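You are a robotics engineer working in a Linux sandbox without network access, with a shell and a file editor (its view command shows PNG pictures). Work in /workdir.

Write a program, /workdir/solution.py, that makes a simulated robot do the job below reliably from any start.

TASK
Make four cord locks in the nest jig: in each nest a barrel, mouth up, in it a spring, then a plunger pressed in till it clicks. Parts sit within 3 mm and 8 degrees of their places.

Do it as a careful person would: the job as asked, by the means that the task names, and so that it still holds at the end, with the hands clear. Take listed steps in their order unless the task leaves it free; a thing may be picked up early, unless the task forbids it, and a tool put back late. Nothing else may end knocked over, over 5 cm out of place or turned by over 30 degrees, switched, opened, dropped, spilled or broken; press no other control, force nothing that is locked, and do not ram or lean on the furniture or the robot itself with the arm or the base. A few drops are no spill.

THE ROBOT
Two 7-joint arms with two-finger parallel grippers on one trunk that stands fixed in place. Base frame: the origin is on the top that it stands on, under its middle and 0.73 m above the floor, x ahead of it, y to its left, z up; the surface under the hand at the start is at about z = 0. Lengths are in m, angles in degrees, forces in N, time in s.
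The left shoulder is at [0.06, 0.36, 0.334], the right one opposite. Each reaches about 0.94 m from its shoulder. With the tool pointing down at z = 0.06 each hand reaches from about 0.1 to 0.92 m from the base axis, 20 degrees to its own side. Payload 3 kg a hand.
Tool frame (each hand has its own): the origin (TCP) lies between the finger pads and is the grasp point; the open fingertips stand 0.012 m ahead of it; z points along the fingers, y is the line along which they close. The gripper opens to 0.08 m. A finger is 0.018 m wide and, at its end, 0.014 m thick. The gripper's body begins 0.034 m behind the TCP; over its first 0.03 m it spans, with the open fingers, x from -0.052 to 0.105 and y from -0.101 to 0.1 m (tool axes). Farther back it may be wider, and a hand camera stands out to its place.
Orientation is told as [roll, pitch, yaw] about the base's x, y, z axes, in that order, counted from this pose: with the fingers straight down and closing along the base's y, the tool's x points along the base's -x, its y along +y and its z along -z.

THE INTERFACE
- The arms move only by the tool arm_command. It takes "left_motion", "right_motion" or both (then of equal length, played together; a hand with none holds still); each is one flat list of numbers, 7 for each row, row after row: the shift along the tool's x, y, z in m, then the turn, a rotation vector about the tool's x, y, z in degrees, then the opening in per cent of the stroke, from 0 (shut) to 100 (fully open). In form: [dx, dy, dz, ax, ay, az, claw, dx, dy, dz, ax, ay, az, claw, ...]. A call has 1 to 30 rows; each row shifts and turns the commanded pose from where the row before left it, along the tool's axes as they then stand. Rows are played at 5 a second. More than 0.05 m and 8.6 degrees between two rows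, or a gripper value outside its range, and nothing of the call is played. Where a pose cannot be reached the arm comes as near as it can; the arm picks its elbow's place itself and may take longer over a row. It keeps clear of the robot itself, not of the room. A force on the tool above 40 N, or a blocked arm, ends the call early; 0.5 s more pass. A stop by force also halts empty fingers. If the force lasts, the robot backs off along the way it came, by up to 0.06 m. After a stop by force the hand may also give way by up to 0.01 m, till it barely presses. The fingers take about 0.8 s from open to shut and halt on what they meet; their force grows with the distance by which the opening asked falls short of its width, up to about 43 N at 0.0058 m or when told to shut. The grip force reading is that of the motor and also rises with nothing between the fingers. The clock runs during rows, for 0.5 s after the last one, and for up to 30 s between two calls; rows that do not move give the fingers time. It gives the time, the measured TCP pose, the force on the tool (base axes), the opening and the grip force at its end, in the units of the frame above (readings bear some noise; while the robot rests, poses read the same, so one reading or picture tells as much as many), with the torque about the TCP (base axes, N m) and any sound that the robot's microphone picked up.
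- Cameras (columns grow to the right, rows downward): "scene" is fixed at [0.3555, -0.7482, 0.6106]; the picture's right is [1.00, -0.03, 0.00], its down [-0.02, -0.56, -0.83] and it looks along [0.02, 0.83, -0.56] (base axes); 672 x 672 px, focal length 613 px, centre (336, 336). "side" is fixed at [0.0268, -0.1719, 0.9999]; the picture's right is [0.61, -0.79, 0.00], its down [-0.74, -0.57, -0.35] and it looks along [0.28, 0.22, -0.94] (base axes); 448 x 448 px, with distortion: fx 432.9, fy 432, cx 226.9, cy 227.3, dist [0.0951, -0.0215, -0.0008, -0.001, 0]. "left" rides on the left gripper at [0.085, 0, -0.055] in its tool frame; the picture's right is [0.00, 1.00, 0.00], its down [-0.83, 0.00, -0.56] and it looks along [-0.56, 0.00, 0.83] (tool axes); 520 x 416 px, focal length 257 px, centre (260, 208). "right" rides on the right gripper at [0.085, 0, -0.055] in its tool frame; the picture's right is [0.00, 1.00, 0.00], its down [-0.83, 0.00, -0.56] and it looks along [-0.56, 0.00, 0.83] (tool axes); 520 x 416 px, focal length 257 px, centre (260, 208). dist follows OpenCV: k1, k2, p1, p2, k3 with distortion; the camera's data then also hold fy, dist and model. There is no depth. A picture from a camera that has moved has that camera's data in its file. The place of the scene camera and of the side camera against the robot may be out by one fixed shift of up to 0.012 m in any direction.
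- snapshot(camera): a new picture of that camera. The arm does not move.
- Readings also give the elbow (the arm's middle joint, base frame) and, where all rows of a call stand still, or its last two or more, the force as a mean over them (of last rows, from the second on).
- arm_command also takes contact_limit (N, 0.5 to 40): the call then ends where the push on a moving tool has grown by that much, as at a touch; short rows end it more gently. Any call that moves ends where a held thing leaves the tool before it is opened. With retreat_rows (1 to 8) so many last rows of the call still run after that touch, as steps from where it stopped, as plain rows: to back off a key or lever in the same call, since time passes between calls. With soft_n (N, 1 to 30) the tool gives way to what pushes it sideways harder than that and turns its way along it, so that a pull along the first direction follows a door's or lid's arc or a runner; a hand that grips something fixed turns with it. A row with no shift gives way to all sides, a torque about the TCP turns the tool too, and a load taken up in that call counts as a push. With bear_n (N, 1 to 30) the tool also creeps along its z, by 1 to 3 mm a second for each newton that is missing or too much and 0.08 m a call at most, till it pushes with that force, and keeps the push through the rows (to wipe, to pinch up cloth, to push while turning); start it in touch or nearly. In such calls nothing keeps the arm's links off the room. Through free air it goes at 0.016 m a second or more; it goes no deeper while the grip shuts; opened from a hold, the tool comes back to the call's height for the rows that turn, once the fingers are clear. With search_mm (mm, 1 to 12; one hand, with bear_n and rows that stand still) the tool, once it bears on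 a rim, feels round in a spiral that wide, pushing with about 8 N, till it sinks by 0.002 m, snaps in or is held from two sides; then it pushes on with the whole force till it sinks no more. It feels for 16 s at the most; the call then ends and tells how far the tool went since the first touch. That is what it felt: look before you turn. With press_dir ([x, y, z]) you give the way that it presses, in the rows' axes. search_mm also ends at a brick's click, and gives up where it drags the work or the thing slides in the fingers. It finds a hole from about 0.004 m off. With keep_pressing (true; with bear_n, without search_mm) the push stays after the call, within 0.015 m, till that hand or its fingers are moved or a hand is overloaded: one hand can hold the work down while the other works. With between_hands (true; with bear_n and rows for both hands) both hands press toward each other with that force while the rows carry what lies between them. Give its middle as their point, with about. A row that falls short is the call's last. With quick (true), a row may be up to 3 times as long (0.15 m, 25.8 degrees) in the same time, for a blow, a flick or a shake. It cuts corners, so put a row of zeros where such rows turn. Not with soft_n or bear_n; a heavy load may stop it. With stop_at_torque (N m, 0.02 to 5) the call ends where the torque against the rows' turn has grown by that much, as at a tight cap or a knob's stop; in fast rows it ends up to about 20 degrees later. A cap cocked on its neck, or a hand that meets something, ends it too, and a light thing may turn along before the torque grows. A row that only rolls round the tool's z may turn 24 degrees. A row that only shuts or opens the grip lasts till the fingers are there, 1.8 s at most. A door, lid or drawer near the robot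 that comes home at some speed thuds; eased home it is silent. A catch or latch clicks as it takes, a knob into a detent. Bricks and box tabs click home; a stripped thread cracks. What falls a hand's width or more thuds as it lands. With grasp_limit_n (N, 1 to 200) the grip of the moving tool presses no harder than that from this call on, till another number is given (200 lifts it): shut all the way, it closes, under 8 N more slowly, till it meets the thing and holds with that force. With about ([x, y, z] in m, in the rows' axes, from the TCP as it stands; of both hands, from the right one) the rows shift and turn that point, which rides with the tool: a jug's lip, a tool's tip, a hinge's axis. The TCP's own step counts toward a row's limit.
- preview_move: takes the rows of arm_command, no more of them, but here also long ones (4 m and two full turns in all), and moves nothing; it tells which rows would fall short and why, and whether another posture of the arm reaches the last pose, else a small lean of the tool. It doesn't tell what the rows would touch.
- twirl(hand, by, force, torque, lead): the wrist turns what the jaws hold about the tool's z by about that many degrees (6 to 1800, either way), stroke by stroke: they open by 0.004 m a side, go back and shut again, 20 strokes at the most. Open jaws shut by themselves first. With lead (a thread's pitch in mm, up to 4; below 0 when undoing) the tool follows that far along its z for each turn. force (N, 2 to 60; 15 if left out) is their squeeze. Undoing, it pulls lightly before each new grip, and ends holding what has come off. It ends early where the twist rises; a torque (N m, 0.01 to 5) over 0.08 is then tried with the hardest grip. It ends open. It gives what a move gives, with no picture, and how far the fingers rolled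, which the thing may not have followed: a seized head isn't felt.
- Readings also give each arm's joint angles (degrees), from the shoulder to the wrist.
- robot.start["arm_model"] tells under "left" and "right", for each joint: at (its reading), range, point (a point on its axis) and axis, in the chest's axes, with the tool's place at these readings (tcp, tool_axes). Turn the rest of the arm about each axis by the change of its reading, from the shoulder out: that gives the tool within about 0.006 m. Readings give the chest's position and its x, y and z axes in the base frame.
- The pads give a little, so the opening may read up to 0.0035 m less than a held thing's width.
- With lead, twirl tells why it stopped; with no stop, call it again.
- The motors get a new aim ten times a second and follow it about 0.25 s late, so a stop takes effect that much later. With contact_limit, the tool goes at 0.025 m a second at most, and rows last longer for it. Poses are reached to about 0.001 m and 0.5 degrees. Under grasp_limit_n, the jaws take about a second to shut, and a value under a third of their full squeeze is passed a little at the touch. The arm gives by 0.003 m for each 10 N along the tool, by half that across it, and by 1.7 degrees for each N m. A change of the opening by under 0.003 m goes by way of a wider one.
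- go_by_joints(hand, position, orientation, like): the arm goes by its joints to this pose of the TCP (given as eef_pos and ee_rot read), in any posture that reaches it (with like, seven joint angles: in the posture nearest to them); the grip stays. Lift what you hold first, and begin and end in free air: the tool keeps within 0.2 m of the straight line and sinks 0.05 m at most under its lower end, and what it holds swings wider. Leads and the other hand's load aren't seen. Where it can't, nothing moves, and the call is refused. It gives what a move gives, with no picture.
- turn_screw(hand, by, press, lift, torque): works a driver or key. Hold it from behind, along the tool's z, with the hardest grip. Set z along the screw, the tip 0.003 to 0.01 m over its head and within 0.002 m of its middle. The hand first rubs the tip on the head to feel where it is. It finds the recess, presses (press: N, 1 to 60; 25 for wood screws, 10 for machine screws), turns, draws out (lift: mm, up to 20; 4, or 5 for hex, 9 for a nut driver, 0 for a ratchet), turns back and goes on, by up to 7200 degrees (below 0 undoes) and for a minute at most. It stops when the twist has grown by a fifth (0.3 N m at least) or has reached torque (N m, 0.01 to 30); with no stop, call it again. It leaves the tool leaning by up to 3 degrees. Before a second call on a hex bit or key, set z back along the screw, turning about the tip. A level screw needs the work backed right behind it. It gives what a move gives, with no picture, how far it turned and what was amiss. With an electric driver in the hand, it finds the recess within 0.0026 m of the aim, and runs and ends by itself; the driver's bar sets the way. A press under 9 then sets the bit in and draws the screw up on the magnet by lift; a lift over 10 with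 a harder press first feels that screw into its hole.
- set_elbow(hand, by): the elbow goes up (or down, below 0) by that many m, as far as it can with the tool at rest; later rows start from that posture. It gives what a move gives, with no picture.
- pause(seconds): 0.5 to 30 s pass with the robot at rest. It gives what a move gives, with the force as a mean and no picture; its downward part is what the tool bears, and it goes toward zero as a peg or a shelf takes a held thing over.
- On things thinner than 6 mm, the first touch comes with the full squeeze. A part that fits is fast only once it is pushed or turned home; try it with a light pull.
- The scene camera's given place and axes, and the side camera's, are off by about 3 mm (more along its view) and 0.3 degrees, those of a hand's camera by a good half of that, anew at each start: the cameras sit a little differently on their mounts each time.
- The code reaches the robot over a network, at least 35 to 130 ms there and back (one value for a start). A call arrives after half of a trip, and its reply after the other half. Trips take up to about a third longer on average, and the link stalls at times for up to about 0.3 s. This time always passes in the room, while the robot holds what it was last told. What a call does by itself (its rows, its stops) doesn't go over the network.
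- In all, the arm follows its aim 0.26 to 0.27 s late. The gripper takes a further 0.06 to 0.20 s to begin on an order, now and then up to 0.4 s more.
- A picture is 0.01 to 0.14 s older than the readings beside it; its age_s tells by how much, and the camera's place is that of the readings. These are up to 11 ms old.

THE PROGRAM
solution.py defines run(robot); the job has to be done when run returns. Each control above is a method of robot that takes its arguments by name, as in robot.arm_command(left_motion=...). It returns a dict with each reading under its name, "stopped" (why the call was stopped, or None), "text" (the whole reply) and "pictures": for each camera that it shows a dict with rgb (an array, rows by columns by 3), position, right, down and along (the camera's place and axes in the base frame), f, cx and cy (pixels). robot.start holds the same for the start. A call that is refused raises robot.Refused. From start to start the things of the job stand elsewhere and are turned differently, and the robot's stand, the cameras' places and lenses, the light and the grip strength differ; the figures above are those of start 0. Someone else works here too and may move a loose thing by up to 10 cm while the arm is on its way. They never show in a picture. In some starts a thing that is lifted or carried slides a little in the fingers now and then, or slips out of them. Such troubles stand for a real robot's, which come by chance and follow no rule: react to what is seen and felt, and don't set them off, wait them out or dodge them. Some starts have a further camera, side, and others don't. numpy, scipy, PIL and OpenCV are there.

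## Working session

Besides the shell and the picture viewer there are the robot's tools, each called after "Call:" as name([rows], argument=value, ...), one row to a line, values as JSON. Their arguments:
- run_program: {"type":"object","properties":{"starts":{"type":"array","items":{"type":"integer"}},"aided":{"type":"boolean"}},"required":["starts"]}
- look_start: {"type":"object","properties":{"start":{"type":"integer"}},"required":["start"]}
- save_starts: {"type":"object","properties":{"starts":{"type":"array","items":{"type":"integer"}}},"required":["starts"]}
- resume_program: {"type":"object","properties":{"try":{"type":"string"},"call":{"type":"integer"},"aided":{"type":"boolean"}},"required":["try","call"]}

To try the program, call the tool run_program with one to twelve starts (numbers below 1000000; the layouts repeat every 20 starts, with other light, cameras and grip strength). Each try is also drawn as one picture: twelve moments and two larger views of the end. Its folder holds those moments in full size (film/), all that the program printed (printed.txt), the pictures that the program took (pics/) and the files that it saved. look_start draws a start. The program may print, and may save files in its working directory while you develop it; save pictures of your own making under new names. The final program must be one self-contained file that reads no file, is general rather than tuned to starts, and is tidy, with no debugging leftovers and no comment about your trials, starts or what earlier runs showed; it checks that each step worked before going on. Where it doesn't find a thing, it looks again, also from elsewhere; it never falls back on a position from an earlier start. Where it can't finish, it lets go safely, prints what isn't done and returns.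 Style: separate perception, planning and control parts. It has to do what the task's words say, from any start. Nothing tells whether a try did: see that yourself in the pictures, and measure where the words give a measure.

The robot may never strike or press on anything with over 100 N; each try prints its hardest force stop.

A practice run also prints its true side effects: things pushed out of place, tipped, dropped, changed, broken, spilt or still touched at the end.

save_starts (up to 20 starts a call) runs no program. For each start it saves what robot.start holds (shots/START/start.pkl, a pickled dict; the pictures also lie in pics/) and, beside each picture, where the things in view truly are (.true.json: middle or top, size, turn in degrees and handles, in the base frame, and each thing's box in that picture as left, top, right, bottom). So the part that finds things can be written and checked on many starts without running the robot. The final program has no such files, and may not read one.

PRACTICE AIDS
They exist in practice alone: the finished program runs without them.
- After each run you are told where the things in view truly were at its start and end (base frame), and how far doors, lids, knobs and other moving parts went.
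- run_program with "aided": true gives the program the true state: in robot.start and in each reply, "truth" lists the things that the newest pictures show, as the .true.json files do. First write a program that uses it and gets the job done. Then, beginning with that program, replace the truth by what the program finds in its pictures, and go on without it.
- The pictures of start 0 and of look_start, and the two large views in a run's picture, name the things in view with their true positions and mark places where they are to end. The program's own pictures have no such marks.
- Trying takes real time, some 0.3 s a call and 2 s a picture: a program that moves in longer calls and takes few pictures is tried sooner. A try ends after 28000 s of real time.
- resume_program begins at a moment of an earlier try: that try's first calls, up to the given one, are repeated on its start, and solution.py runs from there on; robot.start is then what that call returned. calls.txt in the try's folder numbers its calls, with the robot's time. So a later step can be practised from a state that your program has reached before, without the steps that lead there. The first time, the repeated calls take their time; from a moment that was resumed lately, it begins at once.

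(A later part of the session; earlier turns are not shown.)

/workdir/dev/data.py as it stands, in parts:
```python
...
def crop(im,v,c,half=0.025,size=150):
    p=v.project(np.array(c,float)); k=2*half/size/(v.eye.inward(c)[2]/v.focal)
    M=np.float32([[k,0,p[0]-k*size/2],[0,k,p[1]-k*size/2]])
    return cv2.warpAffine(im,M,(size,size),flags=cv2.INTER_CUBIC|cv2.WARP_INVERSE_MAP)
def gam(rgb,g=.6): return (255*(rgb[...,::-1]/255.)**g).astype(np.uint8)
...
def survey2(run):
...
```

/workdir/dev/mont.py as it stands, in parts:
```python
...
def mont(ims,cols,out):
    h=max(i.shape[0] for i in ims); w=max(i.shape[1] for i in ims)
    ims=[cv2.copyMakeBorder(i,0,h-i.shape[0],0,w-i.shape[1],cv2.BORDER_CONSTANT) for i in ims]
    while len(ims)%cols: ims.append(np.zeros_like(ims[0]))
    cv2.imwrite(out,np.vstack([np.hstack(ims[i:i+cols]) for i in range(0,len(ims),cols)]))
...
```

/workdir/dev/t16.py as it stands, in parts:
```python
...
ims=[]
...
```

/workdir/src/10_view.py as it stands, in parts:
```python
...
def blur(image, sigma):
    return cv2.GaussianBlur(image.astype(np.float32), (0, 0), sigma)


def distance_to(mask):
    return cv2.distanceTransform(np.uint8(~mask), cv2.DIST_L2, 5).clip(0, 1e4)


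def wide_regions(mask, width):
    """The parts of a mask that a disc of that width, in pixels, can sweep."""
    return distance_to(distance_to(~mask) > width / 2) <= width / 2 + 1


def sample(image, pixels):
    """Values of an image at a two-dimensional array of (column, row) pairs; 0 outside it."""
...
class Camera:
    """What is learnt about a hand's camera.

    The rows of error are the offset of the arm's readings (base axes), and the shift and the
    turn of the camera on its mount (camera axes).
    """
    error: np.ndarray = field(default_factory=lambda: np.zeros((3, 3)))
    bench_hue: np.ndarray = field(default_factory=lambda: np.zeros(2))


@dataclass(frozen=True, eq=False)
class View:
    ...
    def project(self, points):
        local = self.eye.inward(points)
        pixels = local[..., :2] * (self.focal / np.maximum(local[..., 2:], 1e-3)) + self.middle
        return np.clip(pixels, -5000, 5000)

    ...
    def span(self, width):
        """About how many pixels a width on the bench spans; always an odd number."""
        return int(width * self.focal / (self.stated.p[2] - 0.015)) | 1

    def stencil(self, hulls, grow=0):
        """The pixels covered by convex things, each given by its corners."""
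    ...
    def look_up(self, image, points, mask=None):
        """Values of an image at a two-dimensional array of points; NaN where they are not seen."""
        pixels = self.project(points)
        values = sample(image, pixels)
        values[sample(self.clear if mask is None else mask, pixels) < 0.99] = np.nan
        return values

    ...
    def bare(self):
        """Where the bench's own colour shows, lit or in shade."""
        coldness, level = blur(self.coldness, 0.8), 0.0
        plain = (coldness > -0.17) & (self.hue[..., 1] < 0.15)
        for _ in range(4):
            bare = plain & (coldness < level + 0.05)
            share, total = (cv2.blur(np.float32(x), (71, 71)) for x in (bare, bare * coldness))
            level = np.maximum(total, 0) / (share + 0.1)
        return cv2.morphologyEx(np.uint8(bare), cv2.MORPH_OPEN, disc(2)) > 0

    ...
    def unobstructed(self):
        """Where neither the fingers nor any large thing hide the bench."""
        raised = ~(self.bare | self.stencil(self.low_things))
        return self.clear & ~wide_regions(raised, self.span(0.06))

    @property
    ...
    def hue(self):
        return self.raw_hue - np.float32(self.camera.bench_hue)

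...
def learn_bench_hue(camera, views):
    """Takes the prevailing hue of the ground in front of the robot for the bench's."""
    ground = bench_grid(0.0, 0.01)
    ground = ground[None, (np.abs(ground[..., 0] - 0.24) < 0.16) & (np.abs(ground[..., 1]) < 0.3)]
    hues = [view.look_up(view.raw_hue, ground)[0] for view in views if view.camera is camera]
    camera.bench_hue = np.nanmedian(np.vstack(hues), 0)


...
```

```bash
cd /workdir && cat src/13_scene.py src/20_kin.py src/30_arm.py; cat dev/spy.py dev/exp.py dev/data.py dev/t16.py
```

```text
# ---- What else stands on the bench ----------------------------------------------------

FLAT_TOP, TRAY_FLOOR, TRAY_RIM_WIDTH, HOLDER_HOLE_FLOOR = 0.011, 0.004, 0.009, 0.006
TALLEST = 0.28


def find_flats(views):
    """The corners of the red tray and of the wooden holder, by name."""
    grid = bench_grid(FLAT_TOP - 0.003)
    blue, red = median_of_views([view.look_up(view.hue, grid) for view in views], 2).transpose(2, 0, 1)
    flats = {}
    for name, mask in (("tray", red > 0.4), ("holder", (red > 0.1) & (blue < -0.11))):
        labels, count = ndimage.label(cv2.morphologyEx(np.uint8(mask), cv2.MORPH_OPEN, disc(3)))
        for label in range(1, count + 1):
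            box = cv2.minAreaRect(grid[labels == label][:, :2].copy())
            if 0.07 < min(box[1]) < 0.125 and 0.13 < max(box[1]) < 0.185:
                flats[name] = np.array([[*xy, z] for xy in cv2.boxPoints(box) for z in (0, FLAT_TOP)])
    return flats


class Ground:
    """The surfaces on which parts rest: the bench, the jig, the tray and the holder."""

    def __init__(self, jig, flats):
        self.jig, self.flats = jig, flats
        flanges, block = (footprint(hull) for hull in jig.hulls())
        self.heights = np.zeros(block.shape, np.float32)
        for corners in flats.values():
            self.heights[footprint(corners)] = FLAT_TOP
        if "tray" in flats:
            floor = cv2.erode(np.uint8(footprint(flats["tray"])), disc(TRAY_RIM_WIDTH / CELL))
            self.heights[floor > 0] = TRAY_FLOOR
        self.heights[flanges], self.heights[block] = JIG_FLANGE_TOP, JIG_TOP
        for nest in jig.nests():
            self.heights[footprint(nest + (NEST_RADIUS - CELL) * RING)] = NEST_FLOOR
        hollowed = np.where(flanges & ~block, np.float32(0.003), self.heights)
        if "holder" in flats:
            hollowed[footprint(flats["holder"])] = HOLDER_HOLE_FLOOR
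        self.bounds = cv2.erode(hollowed, disc(3)), cv2.dilate(self.heights, disc(1))

    @property
    def hulls(self):
        return (*self.jig.hulls(), *self.flats.values())

    def resting_heights(self, part):
        """The lowest and the highest that a part's centre can be when it rests where it is."""
        points = part.points
        cells = cells_of(points)
        return [part.centre[2] + (bound[cells] - points[:, 2]).max() for bound in self.bounds]


def likely_spots(views, images, levels, size, least):
    """Spots of about that size where most views agree on the evidence, the likeliest first."""
    grids = np.array([bench_grid(z, size / 2) for z in levels])
    votes = np.array([blur(median_of_views([view.look_up(image, grid, view.unobstructed)
                                            for view, image in zip(views, images)], 2), 1.3)
                      for grid in grids])
    top = votes.max(0)
    peaks = (votes == cv2.dilate(top, disc(4))) & (votes > least)
    return grids[peaks][np.argsort(-votes[peaks])][:30].astype(float)


def find_parts(views, ground, placed):
    """The loose parts, and the thumb nuts that look like them."""
    found = []

    def consider(spot, shapes, axes):
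        others, showing = placed + found, views_of(spot, views)
        if len(showing) < 2 or any(np.linalg.norm(spot - p.centre) < p.shape.radius for p in others):
            return
        matcher = Matcher(showing, spot, ground, others)
        part = max((matcher.best([shape], [UP] if shape is THUMB_NUT else axes) for shape in shapes),
                   key=lambda p: p.score)
        if part.convincing:
            found.append(part)

    def without(view, image, hulls):
        return np.where(view.stencil(hulls, grow=2), np.float32(-0.2), image)

    hulls = [hull for part in placed for hull in part.hulls]
    images = [without(view, view.plastic, hulls) for view in views]
    for spot in likely_spots(views, images, (0.011, 0.02, 0.03, 0.04), 0.006, 0.1):
        consider(spot, (BARREL, PLUNGER, THUMB_NUT), RESTING_AXES)
    hulls += [hull for part in found for hull in part.hulls]
    images = [without(view, view.wire, hulls) for view in views]
    for spot in likely_spots(views, images, (0.007, 0.014, 0.021), 0.004, 0.1):
        consider(spot, (SPRING,), SPRING_AXES)
    return found


def carve_heights(views, parts):
    """An upper bound on the height of the clutter, for each cell of the bench's grid.

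    A point is free where views see the bench, or a known low thing, through it.
    """
    hulls = [hull for part in parts for hull in part.hulls]
    masks = []
    for view in views:
        unknown = ~(view.bare | view.stencil([*view.low_things, *hulls], grow=3))
        masks.append(np.dstack([view.bare, unknown, unknown & view.unobstructed]))
    heights, standing = 0.0, True
    for z in np.arange(0.01, TALLEST, 0.01):
        grid = bench_grid(z, 2 * CELL) + np.float32([CELL / 2, CELL / 2, 0])
        looks = np.array([view.look_up(mask, grid) for view, mask in zip(views, masks)])
        seen = np.isfinite(looks[..., 0]).sum(0)
        bare, unknown, narrow = (looks > [0.8, 0.2, 0.2]).sum(0).transpose(2, 0, 1)
        standing &= unknown >= 0.8 * seen
        if z < 0.12:
            # Shiny things mirror the bench in their sides and show only their tops.
            standing |= (narrow >= 3) & (bare <= 0.2 * unknown) & (unknown >= 0.5 * seen)
        heights = np.where(standing, z + 0.005, heights)
    return cv2.resize(np.float32(heights), None, fx=2, fy=2, interpolation=cv2.INTER_NEAREST)


# ======================================================================================
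# Planning
# ======================================================================================

# Balls that cover an arm when all its joints read zero: the joint that carries the ball,
# the joint from whose point it is measured, its offset and its radius.
LINK_BALLS = [
    (0, 0, (0, 0, -0.17), 0.06), (0, 0, (0, -0.01, -0.11), 0.06), (0, 0, (0, -0.045, -0.05), 0.06),
    (0, 0, (0, -0.075, 0), 0.06), (1, 1, (0, 0, 0), 0.06), (1, 1, (0, 0.075, 0), 0.06),
    (1, 1, (0, 0.045, 0.055), 0.06), (1, 1, (0, 0.01, 0.115), 0.06), (1, 1, (0, 0, 0.17), 0.06),
    (2, 2, (0, 0, -0.09), 0.06), (2, 2, (0.035, 0.03, -0.045), 0.06), (2, 3, (0, 0.058, 0), 0.058),
    (3, 3, (0, 0, 0), 0.055), (3, 3, (0, -0.058, 0), 0.058), (3, 3, (-0.045, -0.03, 0.04), 0.06),
    (3, 4, (0, 0, -0.29), 0.06), (4, 4, (0, 0, -0.225), 0.06), (4, 4, (0, 0.035, -0.18), 0.055),
    (4, 4, (0, 0.072, -0.13), 0.042), (4, 4, (0, 0.085, -0.085), 0.04),
    (4, 4, (0, 0.085, -0.04), 0.043), (4, 4, (0, 0.078, 0), 0.055), (4, 4, (0, 0.035, 0), 0.055),
    (5, 5, (0, 0, 0), 0.052), (5, 5, (-0.045, 0, 0), 0.052), (5, 6, (0, 0, -0.145), 0.055),
    (5, 6, (0, 0, -0.107), 0.048), (5, 6, (0, 0, -0.075), 0.047), (6, 6, (0, 0, -0.045), 0.047)]
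BALL_RADII = np.array([ball[3] for ball in LINK_BALLS])
FIRST_UPPER_ARM_BALL = 7
FIRST_WRIST_BALL = 20


def cross_matrix(v):
    return np.array([[0, -v[2], v[1]], [v[2], 0, -v[0]], [-v[1], v[0], 0]])


class Kinematics:
    """Forward and inverse kinematics of one arm, for many postures at once."""

    def __init__(self, model, chest):
        self.low, self.high = np.radians(model["range"]).T
        self.points = chest.outward(model["point"])
        self.axes = unit(np.array(model["axis"])) @ chest.R.T
        self.tool = Pose(chest.outward(model["tcp"]), chest.R @ np.array(model["tool_axes"]).T)
        points, axes, p, R = self.chain(-np.radians([model["at"]]))
        self.points, self.axes, self.tool = points[0], axes[0], Pose(p[0], R[0])

    def link_frames(self, q):
        R, t = np.tile(np.eye(3), (len(q), 1, 1)), np.zeros((len(q), 3))
        turns, shifts = [], []
        for point, axis, angle in zip(self.points, self.axes, q.T[:, :, None, None]):
            K = cross_matrix(axis)
            turn = np.eye(3) + np.sin(angle) * K + (1 - np.cos(angle)) * (K @ K)
            t = t + np.einsum("nij,nj->ni", R, point - turn @ point)
            R = R @ turn
            turns.append(R)
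            shifts.append(t)
        return np.stack(turns, 1), np.stack(shifts, 1)

    def chain(self, q):
        """The joints' points and axes, and the tool's position and axes."""
        R, t = self.link_frames(q)
        points = np.einsum("nkij,kj->nki", R, self.points) + t
        axes = np.einsum("nkij,kj->nki", R, self.axes)
        return points, axes, R[:, -1] @ self.tool.p + t[:, -1], R[:, -1] @ self.tool.R

    def balls(self, q):
        R, t = self.link_frames(q)
        links = [ball[0] for ball in LINK_BALLS]
        centres = np.array([self.points[joint] + offset for _, joint, offset, _ in LINK_BALLS])
        return np.einsum("nkij,kj->nki", R[:, links], centres) + t[:, links]

    def strain(self, q):
        """Cost of a posture, and its gradient: low with the elbow up and no joint near its end."""
        zone = np.radians(25)
        near_end = (np.maximum(q - self.high + zone, 0) - np.maximum(self.low + zone - q, 0)) / zone
        weights = np.array([0.0, 0.0, 0.5, 0.0, 0.05, 0.0, 0.0])
        cost = (2 * near_end ** 2 + weights * q ** 2).sum(-1)
        return cost, 4 * near_end / zone + 2 * weights * q

    def solve(self, poses, seeds, relax=True):
        """Postures that reach the poses, and whether each does.

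        With relax, the spare joint is used to ease the posture; without, it stays near its seed.
        """
        aim_p, aim_R = np.array([a.p for a in poses]), np.array([a.R for a in poses])
        q = np.array(np.broadcast_to(seeds, (len(poses), 7)))
        spare = np.radians(4)
        rounds = 50 if relax else 10
        for left in range(rounds, -1, -1):
            points, axes, p, R = self.chain(q)
            twist = Rotation.from_matrix(aim_R @ R.transpose(0, 2, 1)).as_rotvec()
            error = np.hstack([aim_p - p, 0.25 * twist])
            if not left:
                return q, np.linalg.norm(error, axis=1) < 0.001
            Jt = np.concatenate([np.cross(axes, p[:, None] - points), 0.25 * axes], 2)
            J = Jt.transpose(0, 2, 1)
            ease = np.clip(-0.1 * self.strain(q)[1], -0.1, 0.1) * (relax and left > 6)
            rest = error[..., None] - J @ ease[..., None]
            step = ease + (Jt @ np.linalg.solve(J @ Jt + 1e-4 * np.eye(6), rest))[..., 0]
            step /= np.maximum(1, np.abs(step).max(1, keepdims=True) / 0.35)
            q = np.clip(q + step, self.low + spare, self.high - spare)

    def natural(self, poses):
        """Elbow-up postures that reach the poses, and whether each does."""
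        seeds = np.tile(np.radians([0.0, 10, 0, 120, 0, 50, 0]), (len(poses), 1))
        sense = self.axes[0, 2]
        for seed, pose in zip(seeds, poses):
            wrist = pose.outward([0, 0, -0.2]) - self.points[0]
            bearing = np.arctan2(wrist[1], wrist[0])
            yaw = np.arctan2(-pose.R[0, 1], pose.R[1, 1])
            middle = (self.low[6] + self.high[6]) / 2
            seed[0] = sense * bearing
            seed[6] = (sense * (bearing - yaw) - middle + np.pi) % (2 * np.pi) - np.pi + middle
        return self.solve(poses, seeds)


# ======================================================================================
# Control
# ======================================================================================

class Setback(Exception):
    """A step did not work out; the job goes on from a fresh look."""


class Arm:
    """One arm with its gripper and camera: sends the commands and keeps the readings."""

    def __init__(self, robot, side):
        self.robot, self.side = robot, side
        self.outward = 1 if side == "left" else -1
        chest = Pose(np.array(robot.start["chest position"]), np.array(robot.start["chest axes"]).T)
        self.kinematics = Kinematics(robot.start["arm_model"][side], chest)
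        self.camera = Camera()
        self.sounds = ""
        self._read(robot.start)
        self.aim = self.pose
        self.opening = min(self.width, STROKE)

    def _read(self, reply):
        side = self.side
        reading = Pose.from_reading(reply[f"{side}_eef_pos"], reply[f"{side}_ee_rot"])
        self.pose = reading.shifted(self.camera.error[0])
        self.posture = np.radians(reply[f"{side}_joint angles"])
        self.width = reply[f"{side}_gripper_width"]
        self.force = np.array(reply[f"{side}_wrist_force"])
        self.sounds += "".join(x for x in reply["text"].splitlines() if x.startswith("heard"))

    def _play(self, rows, **options):
        claw = 100 * self.opening / STROKE
        motion = [float(x) for row in rows for x in (*row, claw)]
        try:
            reply = self.robot.arm_command(**{f"{self.side}_motion": motion}, **options)
        except self.robot.Refused as refusal:
            raise Setback(f"a move was refused: {refusal}") from None
        self._read(reply)
        return reply

    def swing(self, pose, posture):
        """Goes to a pose by the joints."""
        try:
            reply = self.robot.go_by_joints(
                hand=self.side, position=(pose.p - self.camera.error[0]).tolist(),
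                orientation=pose.roll_pitch_yaw().tolist(), like=np.degrees(posture).tolist())
        except self.robot.Refused as refusal:
            raise Setback(f"a move was refused: {refusal}") from None
        self._read(reply)
        self.aim = self.pose if reply["stopped"] else pose
        if reply["stopped"]:
            raise Setback(reply["stopped"])

    def slide(self, pose, step=0.02, touch=None):
        """Goes to a pose in a straight line; tells whether a touch of that force ended the move."""
        start, shift = self.aim, pose.p - self.aim.p
        turn = Rotation.from_matrix(start.R.T @ pose.R).as_rotvec()
        count = max(np.linalg.norm(shift) / step, np.degrees(np.linalg.norm(turn)) / 8)
        count = int(np.clip(np.ceil(count), 1, 30))
        axes = [start.R @ Rotation.from_rotvec(turn * i / count).as_matrix() for i in range(count)]
        rows = [[*(shift @ R / count), *np.degrees(turn / count)] for R in axes]
        reply = self._play(rows, **({"contact_limit": touch} if touch else {}))
        if touch and "as much as was asked" in (reply["stopped"] or ""):
            done = (self.pose.p - start.p) @ shift / max(shift @ shift, 1e-12)
            self.aim = Pose(start.p + np.clip(done, 0, 1) * shift, pose.R)
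            return True
        if reply["stopped"] or "out of reach" in reply["text"]:
            self.aim = self.pose
            raise Setback(reply["stopped"] or "a pose was out of reach")
        self.aim = pose
        return False

    def settle(self, pose, tolerance=0.0004):
        """Nudges the tool until it reads the given position."""
        for _ in range(5):
            miss = pose.p - self.pose.p
            if np.linalg.norm(miss * [1, 1, 0.6]) < tolerance:
                break
            self.slide(self.aim.shifted(0.85 * miss))

    def grip(self, opening, squeeze=None):
        self.opening = opening
        self._play([np.zeros(6)], **({"grasp_limit_n": squeeze} if squeeze else {}))

    def look(self, low_things=()):
        picture = self.robot.snapshot(camera=self.side)["pictures"][self.side]
        return View(picture, self.camera, self.pose, self.width, low_things)


# ---- development wrapper ----
import pickle as _pk, time as _tm
_out = open('out.txt', 'w')
def print(*a):
    _out.write(' '.join(map(str, a)) + '\n'); _out.flush()
class _Spy:
    def __init__(s, robot):
        s._r = robot; s.Refused = robot.Refused; s.start = robot.start; s.n = 0; s.last = robot.start
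        s.f = open('shots.pkl', 'wb'); s.truth = robot.start.get('truth'); s.k = 0
        _pk.dump({k: v for k, v in robot.start.items() if k != 'pictures'}, open('start.pkl', 'wb'))
    def __getattr__(s, name):
        def call(**k):
            try:
                r = getattr(s._r, name)(**k)
            except s.Refused as e:
                print('   .', name, 'REFUSED', str(e)[:200], {a: np.round(b, 3).tolist() for a, b in k.items() if a in ('position', 'orientation', 'like')}); raise
            s.n += 1
            if name == 'snapshot':
                c = k['camera']; s.truth = r.get('truth')
                p = dict(r['pictures'][c]); p['rgb'] = cv2.imencode('.png', p['rgb'])[1]
                _pk.dump(dict(n=s.n, side=c, pic=p, truth=r.get('truth'), last={a: b for a, b in s.last.items() if a.startswith(('left_', 'right_'))}), s.f); s.f.flush()
                print('   .', s.n, 'shot', s.k, c); s.k += 1
            elif 'time' in r:
                s.last = r
                h = k.get('hand') or ('left' if 'left_motion' in k else 'right')
                m = np.reshape(k.get(h + '_motion', [0] * 7), (-1, 7))
                extra = [l[:150] for l in r['text'].split('\n') if not l.startswith(('time', 'left_', 'right_', 'chest', 'left joints', 'right joints'))]
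                what = 'J %s' % np.round(np.array(r[h + '_joint angles']) - k['like']).astype(int) if name == 'go_by_joints' else '%d x %s' % (len(m), (m[:, :3].sum(0) * 1000).round(1))
                print('   .', s.n, 't%.0f' % r['time'], h[0], what, {a: b for a, b in k.items() if a in ('contact_limit', 'grasp_limit_n', 'bear_n', 'search_mm')} or '', '->', np.round(np.array(r[h + '_eef_pos']) * 1000, 1).tolist(), r[h + '_ee_rot'], 'F', r[h + '_wrist_force'], 'w', round(r[h + '_gripper_width'] * 1000, 1), extra or '')
            return r
        return call
_run = run
def run(robot):
    np.set_printoptions(suppress=True, precision=4, linewidth=200)
    t = _tm.time(); c = _tm.process_time()
    try:
        _run(_Spy(robot))
    except Exception:
        import traceback; print(traceback.format_exc()); raise
    print('real', round(_tm.time() - t), 'cpu', round(_tm.process_time() - c))

def run(robot):
    A={h:Arm(robot,h) for h in ('left','right')}
    def to(h,p,y,l,pic=True):
        P=Pose.leaning(p,y,l); q,ok=A[h].kinematics.natural([P])
        A[h].swing(P,q[0])
        if pic: return A[h].look()
    for h,s in (('left',1),('right',-1)):
        A[h].slide(A[h].aim.shifted([0,0,max(0,.33-A[h].aim.p[2])]))
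        A[h].slide(Pose.leaning([.42,s*.52,.36],0,0),step=.045)
    V=[]
    for h,s in (('right',-1),('left',1)):
        for x,y,z,yaw,l in ((.54,.44,.34,180,10),(.54,.26,.34,180,10),(.54,.08,.34,180,10),(.46,.08,.32,0,20),(.28,.02,.23,0,30),(.26,.17,.23,0,30),(.46,.26,.32,0,20),(.34,.36,.30,0,25),(.46,.44,.32,0,20)):
            V.append(to(h,[x,s*y,z],yaw,l))
        to(h,[.42,s*.52,.36],0,0,False)
        learn_bench_hue(A[h].camera,V)
    jig=find_jig(V); J=jig.frame.p
    print('J',J)
    for h,s in (('right',-1),('left',1)):
        for dx,dy,z,yaw,l in ((0,0,.2,0,20),(0.01,0,.08,0,20),(0,0,.085,-50,20),(0,0,.085,60,20),(0,0,.085,-s*120,10)):
            to(h,J+[dx,dy,z],yaw if abs(yaw)>100 else -s*yaw,l,z<.15)
        A[h].slide(A[h].aim.shifted([0,0,.2]),step=.045)
        to(h,[.42,s*.52,.36],0,0,False)
import pickle,glob,sys,time,json
sys.path.insert(0,'/workdir/dev'); from mont import mont
exec(''.join(open(f).read() for f in sorted(glob.glob('/workdir/src/*.py'))))
np.set_printoptions(suppress=True,precision=4,linewidth=200)
def shots(run):
    out=[]
    with open(f'/workdir/runs/{run}/shots.pkl','rb') as f:
        while True:
            try: s=pickle.load(f)
            except EOFError: break
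            s['pic']['rgb']=cv2.imdecode(s['pic']['rgb'],1); h=s['side']
            s['tool']=Pose.from_reading(s['last'][h+'_eef_pos'],s['last'][h+'_ee_rot']); s['width']=s['last'][h+'_gripper_width']
            out.append(s)
    return out
SURV=['006_start2']+['007_start%d'%s for s in (5,12,13,14,17,18,19)]
def truthJ(run): return np.array([float(x) for x in [l for l in open(f'/workdir/runs/{run}/out.txt') if l.startswith('J ')][0][3:-2].split()])
def things(S):
    T={}
    for s in S:
        for t in s['truth'] or []:
            n=t['name'].replace(' coils','')
            T.setdefault((n,*t['centre'][:2]),t)
    return T
def survey(run):
    S=shots(run); cams={h:Camera() for h in ('left','right')}
    V=[View(s['pic'],cams[s['side']],s['tool'],s['width']) for s in S]
    sv=V[2:8]+V[17:23]; learn_bench_hue(sv)
    J=truthJ(run); jig,m=calibrate([V[o+i] for i in (1,2,3,6) for o in (8,23)],Jig(J[0],J[1],0))
    V=[View(s['pic'],cams[s['side']],s['tool'],s['width']) for s in S]
    return S,V,jig
def crop(im,v,c,half=0.025,size=150):
    p=v.project(np.array(c,float)); k=2*half/size/(v.eye.inward(c)[2]/v.focal)
    M=np.float32([[k,0,p[0]-k*size/2],[0,k,p[1]-k*size/2]])
    return cv2.warpAffine(im,M,(size,size),flags=cv2.INTER_CUBIC|cv2.WARP_INVERSE_MAP)
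def gam(rgb,g=.6): return (255*(rgb[...,::-1]/255.)**g).astype(np.uint8)
def heat(a,lo,hi): return cv2.cvtColor(np.clip((np.nan_to_num(a)-lo)/(hi-lo)*255,0,255).astype(np.uint8),cv2.COLOR_GRAY2BGR)
def true_parts(T):
    out=[]
    for t in T:
        n=t['name']; c=np.array(t['centre'],float)
        if 'ball barrel' in n: out.append((BARREL,c,t))
        elif 'big plunger' in n: out.append((PLUNGER,c,t))
        elif n=='short steel spring': out.append((SPRING,c+[0,0,.0036],t))
        elif n=='short steel spring coils': out.append((SPRING,c-[0,0,.0035],t))
        elif 'black thumb nut' in n: out.append((THUMB_NUT,c,t))
    res=[]
    for o in out:
        if not any(o[0] is r[0] and np.linalg.norm(o[1]-r[1])<.009 for r in res): res.append(o)
    return res
def overlay(v,c,parts,half=.022,size=250,im=None,cols=((0,255,0),(0,0,255),(255,0,0),(0,255,255))):
    p=v.project(np.array(c,float)); k=2*half/size/(v.eye.inward(c)[2]/v.focal)
    out=gam(crop(v.rgb,v,c,half,size)).copy() if im is None else im
    for j,part in enumerate(parts):
        for h in part.hulls:
            q=((v.project(h)-p)/k+size/2)*16
            cv2.polylines(out,[cv2.convexHull(q.round().astype(np.int32))],True,cols[j%len(cols)],1,cv2.LINE_AA,4)
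    return out
SURV2=['008_start%d'%s for s in (100,102,104,105,109,111,113,114,117,118)]
def survey2(run):
    S=shots(run); cams={h:Camera() for h in ('left','right')}
    V=[View(s['pic'],cams[s['side']],s['tool'],s['width']) for s in S]
    for c in cams.values(): learn_bench_hue(c,V[:18])
    J=truthJ(run); jig,m=calibrate(V[18:26],Jig(J[0],J[1],0))
    G=Ground(jig,find_flats(V[:18]))
    V=[View(s['pic'],cams[s['side']],s['tool'].shifted(cams[s['side']].error[0]),s['width'],G.hulls) for s in S]
    return S,V,G
from data import *
ims=[]
for run in SURV2[int(sys.argv[1])::2]:
    S,V,G=survey2(run); P=true_parts(things(S).values())
    t=time.time(); F=find_parts(V,G,[]); t1=time.time(); H=carve_heights(V,F); print(run,list(G.flats),'%.1f %.1f'%(t1-t,time.time()-t1))
    used=set(); q={}
    for sh,c,t in P:
        m=[f for f in F if np.linalg.norm(f.centre-c)<.012]
        used.update(map(id,m))
        if len(m)!=1 or m[0].shape is not sh or np.linalg.norm(m[0].centre-c)>.0025 or abs(m[0].tilt-t.get('tilt',0))>20: print('   BAD',sh.name,c,t.get('tilt'),[(f.shape.name,f.centre,round(f.tilt),round(float(f.quality),2)) for f in m])
        else: q.setdefault(sh.name,[]).append(round(float(m[0].quality),2))
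    print('  ',q)
    for f in F:
        if id(f) not in used: print('   EXTRA',f.shape.name,f.centre,round(f.tilt),round(f.quality,2))
    im=cv2.applyColorMap(heat(np.sqrt(H),0,.55),cv2.COLORMAP_TURBO)
    for h in [*G.hulls]+[h for f in F for h in f.hulls]: im[footprint(h)&(H==0)]=200
    for t in things(S).values():
        if 'sleeve' in t['name']: cv2.circle(im,tuple(map(int,cells_of(t['centre'])))[::-1],6,(255,255,255),1)
    cv2.imwrite(f'v/h_{run}.png',im)
```

```bash
cd /workdir && python - <<'E'
import re
p='src/10_view.py'; s=open(p).read()
s=s.replace('''    bench_hue: np.ndarray = field(default_factory=lambda: np.zeros(2))
''','''    bench_hue: np.ndarray = field(default_factory=lambda: np.zeros(2))
    bench_grey: float = 160.0
''')
s=s.replace('''        """Where the bench's own colour shows, lit or in shade."""
        coldness, level = blur(self.coldness, 0.8), 0.0
        plain = (coldness > -0.17) & (self.hue[..., 1] < 0.15)
''','''        """Where the bench's own colour shows, lit or in shade, which is a little warmer."""
        shade = np.clip(np.log(self.camera.bench_grey / (self.grey + 1)), -0.2, 0.6)
        coldness, level = blur(self.coldness + 0.11 * shade, 0.8), 0.0
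        plain = (coldness > -0.14) & (self.hue[..., 1] < 0.15)
''')
s=s.replace('''    """Takes the prevailing hue of the ground in front of the robot for the bench's."""''','''    """Takes the prevailing colour of the ground in front of the robot for the bench's."""''')
s=s.replace('''    hues = [view.look_up(view.raw_hue, ground)[0] for view in views if view.camera is camera]
    camera.bench_hue = np.nanmedian(np.vstack(hues), 0)
''','''    colours = [view.look_up(np.dstack([view.raw_hue, view.grey]), ground)[0]
               for view in views if view.camera is camera]
    *camera.bench_hue, camera.bench_grey = np.nanmedian(np.vstack(colours), 0)
''')
s=s.replace('learn_bench_hue','learn_bench_colour')
open(p,'w').write(s)
for p in ('dev/data.py','dev/exp.py'):
    s=open(p).read().replace('learn_bench_hue','learn_bench_colour').replace('crop(v.rgb','crop(v.picture["rgb"]'); open(p,'w').write(s)
E
cd dev && (cd .. && python dev/t16.py 0 > v/o0.txt 2>&1 & cd .. && python dev/t16.py 1 > v/o1.txt 2>&1; wait); cd ..; cat v/o0.txt v/o1.txt; cat dev/mont.py
python - <<'E'
import sys; sys.path.insert(0,'dev')
import cv2,glob,numpy as np
f=sorted(glob.glob('v/h_008*.png')); ims=[cv2.resize(cv2.imread(x),None,fx=.8,fy=.8) for x in f]
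while len(ims)%3: ims.append(ims[0]*0)
cv2.imwrite('v/a.png',np.vstack([np.hstack(ims[i:i+3]) for i in range(0,len(ims),3)]))
E
```

```text
008_start100 ['tray', 'holder'] 6.9 2.8
   {'barrel': [1.7, 1.96, 2.04, 2.05], 'spring': [0.67, 0.63, 0.75, 0.69], 'plunger': [1.54, 1.53, 1.48, 1.46], 'thumb nut': [1.17, 1.31]}
008_start104 ['tray', 'holder'] 5.8 2.8
   {'barrel': [1.66, 1.52, 1.62, 1.36], 'spring': [0.73, 0.82, 0.64, 0.75], 'plunger': [1.37, 1.78, 1.44, 1.39], 'thumb nut': [0.94]}
   EXTRA thumb nut [ 0.2206 -0.3897  0.0075] 0 1.02
   EXTRA plunger [0.2845 0.5643 0.0095] 0 0.55
008_start109 ['tray', 'holder'] 6.5 2.6
   {'barrel': [1.52, 1.79, 1.69, 2.01], 'spring': [0.77, 0.55, 0.66, 0.68], 'plunger': [1.65, 1.65, 1.41, 1.34], 'thumb nut': [1.16, 1.11]}
008_start113 ['tray', 'holder'] 5.4 2.8
   {'barrel': [1.72, 1.68, 1.63, 2.07], 'spring': [0.71, 0.73, 0.78, 0.83], 'plunger': [1.31, 1.42, 1.36, 1.52], 'thumb nut': [1.06, 1.23]}
008_start117 ['tray', 'holder'] 5.6 2.7
   BAD plunger [ 0.309 -0.031  0.019] 30 [('plunger', array([ 0.3108, -0.0305,  0.0175]), 0, 0.62)]
   {'barrel': [1.81, 1.58, 1.5, 1.96], 'spring': [0.64, 0.72, 0.68, 0.73], 'plunger': [1.4, 1.38, 1.35], 'thumb nut': [1.08, 0.94]}
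   EXTRA barrel [0.0827 0.542  0.0115] 180 0.66
   EXTRA plunger [0.3336 0.5147 0.0095] 0 0.57
008_start102 ['tray', 'holder'] 6.1 2.4
   {'barrel': [1.67, 1.48, 2.04, 1.82], 'spring': [0.68, 0.7, 0.66, 0.65], 'plunger': [1.47, 1.21, 1.46, 1.36], 'thumb nut': [1.17, 1.27]}
   EXTRA spring [ 0.3119 -0.6206  0.005 ] 90 0.54
008_start105 ['tray', 'holder'] 5.7 2.7
   {'barrel': [1.71, 1.86, 1.69, 1.86], 'spring': [0.63, 0.73, 0.51, 0.73], 'plunger': [1.63, 1.71, 1.48, 2.13], 'thumb nut': [1.17, 1.3]}
008_start111 ['tray', 'holder'] 5.5 2.6
   BAD spring [0.291  0.136  0.0136] 180 [('spring', array([0.2905, 0.1351, 0.007 ]), 0, 0.58)]
   {'barrel': [2.04, 1.68, 2.04, 1.45], 'plunger': [1.41, 1.49, 1.52, 1.3], 'thumb nut': [1.12, 1.29], 'spring': [0.71, 0.8, 0.64]}
008_start114 ['tray', 'holder'] 6.6 2.7
   BAD plunger [ 0.416 -0.231  0.01 ] 180 []
   {'barrel': [1.73, 1.78, 1.94, 1.93], 'spring': [0.61, 0.64, 0.49, 0.78], 'plunger': [1.36, 1.53, 1.35], 'thumb nut': [0.95, 1.02]}
   EXTRA plunger [0.2823 0.5676 0.0095] 0 0.68
008_start118 ['tray', 'holder'] 6.2 2.6
   {'barrel': [1.58, 1.38, 1.85, 1.9], 'spring': [0.58, 0.71, 0.68], 'plunger': [1.24, 1.32, 1.53, 1.01], 'thumb nut': [1.02, 1.18]}
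   EXTRA plunger [0.335  0.5676 0.0095] 0 0.6
   EXTRA spring [ 0.4325 -0.3756  0.007 ] 0 0.79
import sys,cv2,numpy as np
def mont(ims,cols,out):
    h=max(i.shape[0] for i in ims); w=max(i.shape[1] for i in ims)
    ims=[cv2.copyMakeBorder(i,0,h-i.shape[0],0,w-i.shape[1],cv2.BORDER_CONSTANT) for i in ims]
    while len(ims)%cols: ims.append(np.zeros_like(ims[0]))
    cv2.imwrite(out,np.vstack([np.hstack(ims[i:i+cols]) for i in range(0,len(ims),cols)]))
if __name__=='__main__':
    out,cols,sc=sys.argv[1],int(sys.argv[2]),float(sys.argv[3])
    ims=[]
    for f in sys.argv[4:]:
        i=cv2.resize(cv2.imread(f),None,fx=sc,fy=sc,interpolation=cv2.INTER_CUBIC if sc>1 else cv2.INTER_AREA)
        cv2.putText(i,f.split('/')[-1][:-4],(3,14),0,0.5,(0,255,255),1); ims.append(i)
    mont(ims,cols,out)
```

View /workdir/v/a.png

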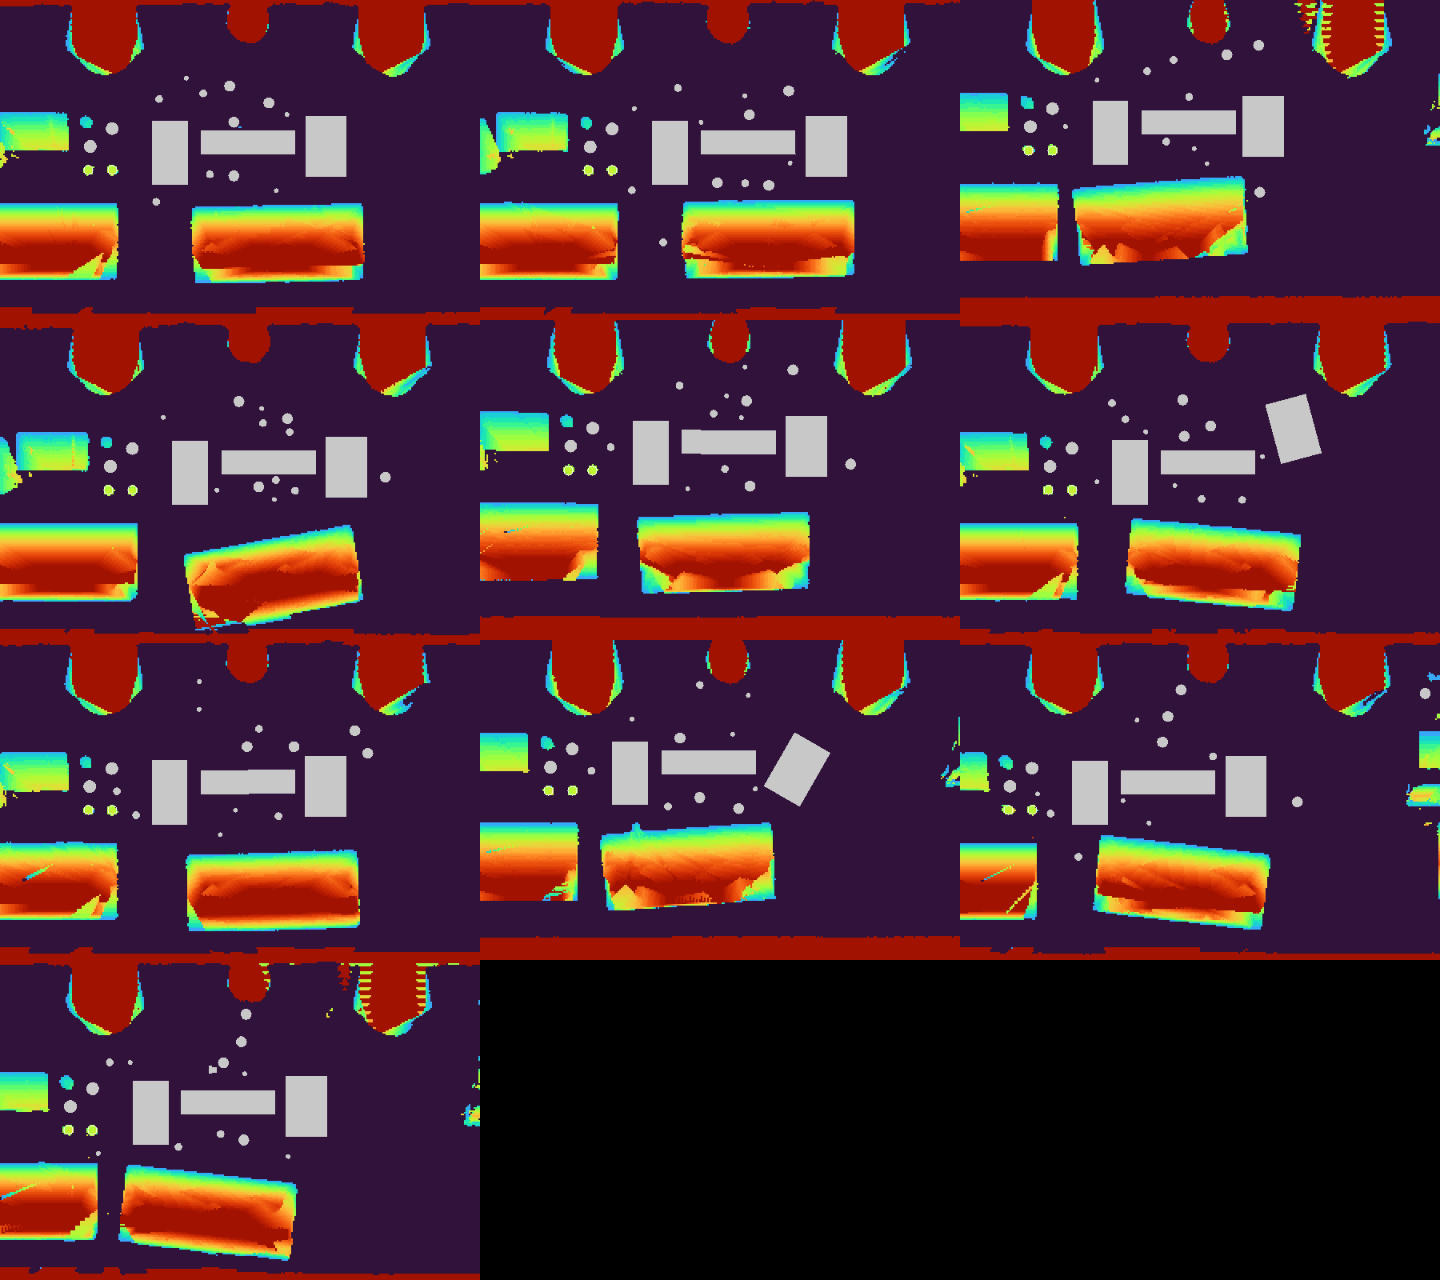

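```bash
cd /workdir && cat > dev/t18.py <<'E'
from data import *
S,V,G=survey2('008_start114'); c=np.array([.416,-.231,.01])
ims=[]
for i,v in enumerate(V):
    p=v.project(c)
    if not(0<p[0]<520 and 0<p[1]<416): continue
    im=gam(crop(v.picture['rgb'],v,c,.06,200)).copy(); u=crop(np.float32(v.unobstructed),v,c,.06,200)<.5; b=crop(np.float32(v.bare),v,c,.06,200)>.5
    im2=im.copy(); im2[u,2]=255; im2[b,1]=255
    cv2.putText(im,str(i),(3,14),0,.5,(0,0,255),1); ims.append(np.vstack([im,im2]))
mont(ims,7,'v/a.png')
E
python dev/t18.py
```

```text
(no output)
```

View /workdir/v/a.png

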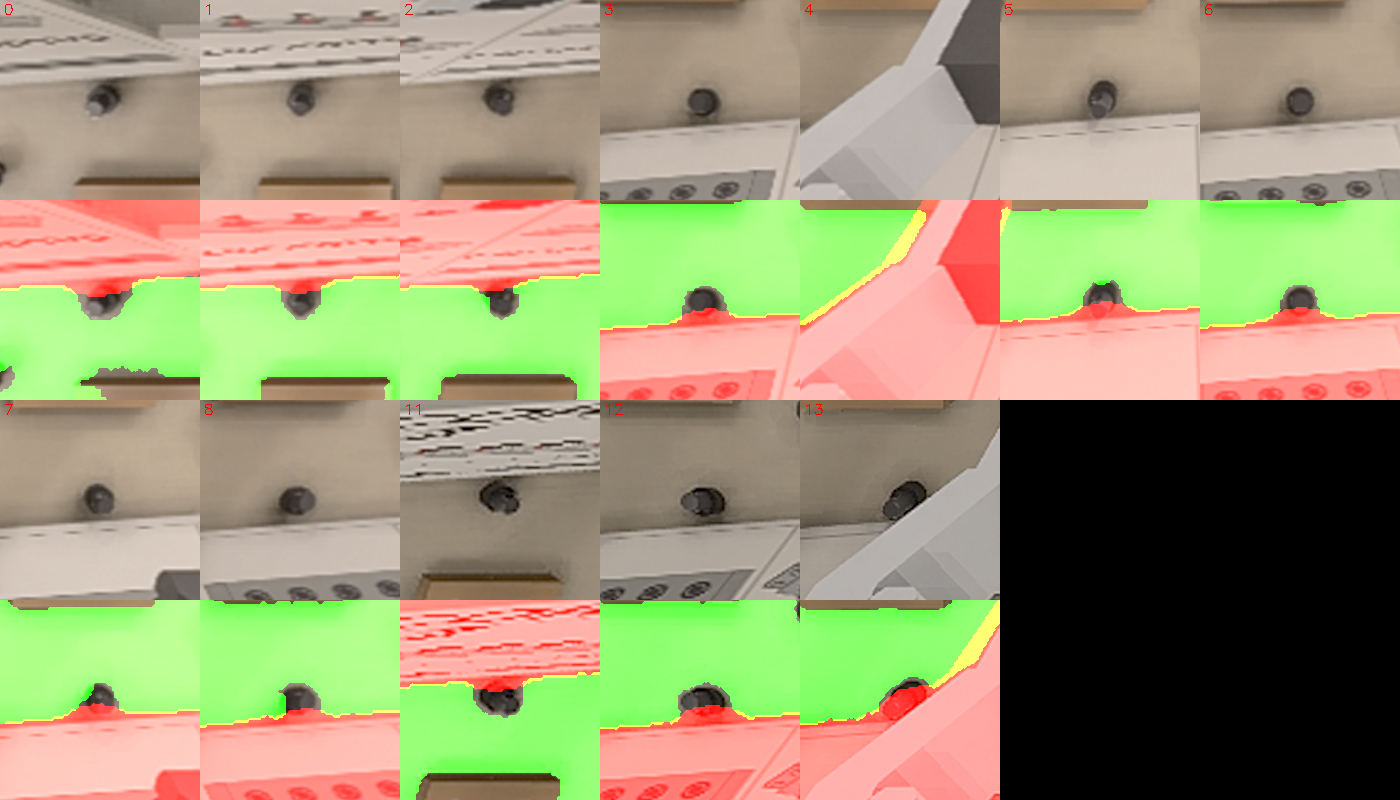

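```bash
cd /workdir && python - <<'E'
p='src/10_view.py'; s=open(p).read()
s=s.replace('''def wide_regions(mask, width):
    """The parts of a mask that a disc of that width, in pixels, can sweep."""
    return distance_to(distance_to(~mask) > width / 2) <= width / 2 + 1


''','')
s=s.replace('''        """Where neither the fingers nor any large thing hide the bench."""
        raised = ~(self.bare | self.stencil(self.low_things))
        return self.clear & ~wide_regions(raised, self.span(0.06))
''','''        """All but the fingers and the large things, whose fringe is kept: parts may stand there."""
        cores = distance_to(self.bare | self.stencil(self.low_things)) > self.span(0.03)
        return self.clear & (distance_to(cores) > self.span(0.013))
''')
open(p,'w').write(s)
E
(python dev/t16.py 0 > v/o0.txt 2>&1 & python dev/t16.py 1 > v/o1.txt 2>&1; wait); cat v/o0.txt v/o1.txt
cat > dev/hm.py <<'E'
import cv2,glob,numpy as np
f=sorted(glob.glob('v/h_008*.png')); ims=[cv2.resize(cv2.imread(x),None,fx=.6,fy=.6) for x in f]
while len(ims)%4: ims.append(ims[0]*0)
cv2.imwrite('v/a.png',np.vstack([np.hstack(ims[i:i+4]) for i in range(0,len(ims),4)]))
E
python dev/hm.py
```

```text
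008_start100 ['tray', 'holder'] 7.3 2.6
   {'barrel': [1.7, 1.96, 2.04, 2.05], 'spring': [0.67, 0.63, 0.75, 0.69], 'plunger': [1.54, 1.53, 1.48, 1.46], 'thumb nut': [1.17, 1.31]}
008_start104 ['tray', 'holder'] 6.1 2.4
   {'barrel': [1.66, 1.52, 1.62, 1.36], 'spring': [0.73, 0.82, 0.64, 0.75], 'plunger': [1.37, 1.78, 1.44, 1.39], 'thumb nut': [0.94]}
   EXTRA thumb nut [ 0.2206 -0.3897  0.0075] 0 1.02
008_start109 ['tray', 'holder'] 6.3 2.2
   {'barrel': [1.52, 1.79, 1.69, 2.01], 'spring': [0.77, 0.55, 0.66, 0.68], 'plunger': [1.65, 1.65, 1.41, 1.34], 'thumb nut': [1.16, 1.11]}
008_start113 ['tray', 'holder'] 5.1 2.4
   {'barrel': [1.72, 1.68, 1.63, 2.07], 'spring': [0.71, 0.73, 0.78, 0.83], 'plunger': [1.31, 1.42, 1.36, 1.52], 'thumb nut': [1.06, 1.23]}
008_start117 ['tray', 'holder'] 5.3 2.3
   BAD plunger [ 0.309 -0.031  0.019] 30 [('plunger', array([ 0.3108, -0.0305,  0.0175]), 0, 0.62)]
   {'barrel': [1.81, 1.58, 1.5, 1.96], 'spring': [0.64, 0.72, 0.68, 0.73], 'plunger': [1.4, 1.38, 1.35], 'thumb nut': [1.08, 0.94]}
   EXTRA barrel [0.0827 0.542  0.0115] 180 0.66
   EXTRA plunger [0.3336 0.5147 0.0095] 0 0.57
008_start102 ['tray', 'holder'] 6.3 2.3
   {'barrel': [1.67, 1.48, 2.04, 1.82], 'spring': [0.68, 0.7, 0.66, 0.65], 'plunger': [1.47, 1.21, 1.46, 1.36], 'thumb nut': [1.17, 1.27]}
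   EXTRA spring [ 0.3119 -0.6206  0.005 ] 90 0.54
008_start105 ['tray', 'holder'] 5.5 2.3
   {'barrel': [1.71, 1.86, 1.69, 1.86], 'spring': [0.63, 0.73, 0.51, 0.73], 'plunger': [1.63, 1.71, 1.48, 2.13], 'thumb nut': [1.17, 1.3]}
008_start111 ['tray', 'holder'] 5.1 2.3
   BAD spring [0.291  0.136  0.0136] 180 [('spring', array([0.2905, 0.1351, 0.007 ]), 0, 0.58)]
   {'barrel': [2.04, 1.68, 2.04, 1.45], 'plunger': [1.41, 1.49, 1.52, 1.3], 'thumb nut': [1.12, 1.29], 'spring': [0.71, 0.8, 0.64]}
008_start114 ['tray', 'holder'] 6.3 2.2
   {'barrel': [1.73, 1.78, 1.94, 1.93], 'spring': [0.61, 0.64, 0.49, 0.78], 'plunger': [1.36, 1.53, 1.35, 1.63], 'thumb nut': [0.95, 1.02]}
   EXTRA plunger [0.2822 0.5676 0.0095] 0 0.66
008_start118 ['tray', 'holder'] 5.9 2.2
   {'barrel': [1.58, 1.38, 1.85, 1.9], 'spring': [0.58, 0.71, 0.68], 'plunger': [1.24, 1.32, 1.53, 1.01], 'thumb nut': [1.02, 1.18]}
   EXTRA plunger [0.3347 0.5671 0.0095] 0 0.65
   EXTRA spring [ 0.4325 -0.3756  0.007 ] 0 0.79
```

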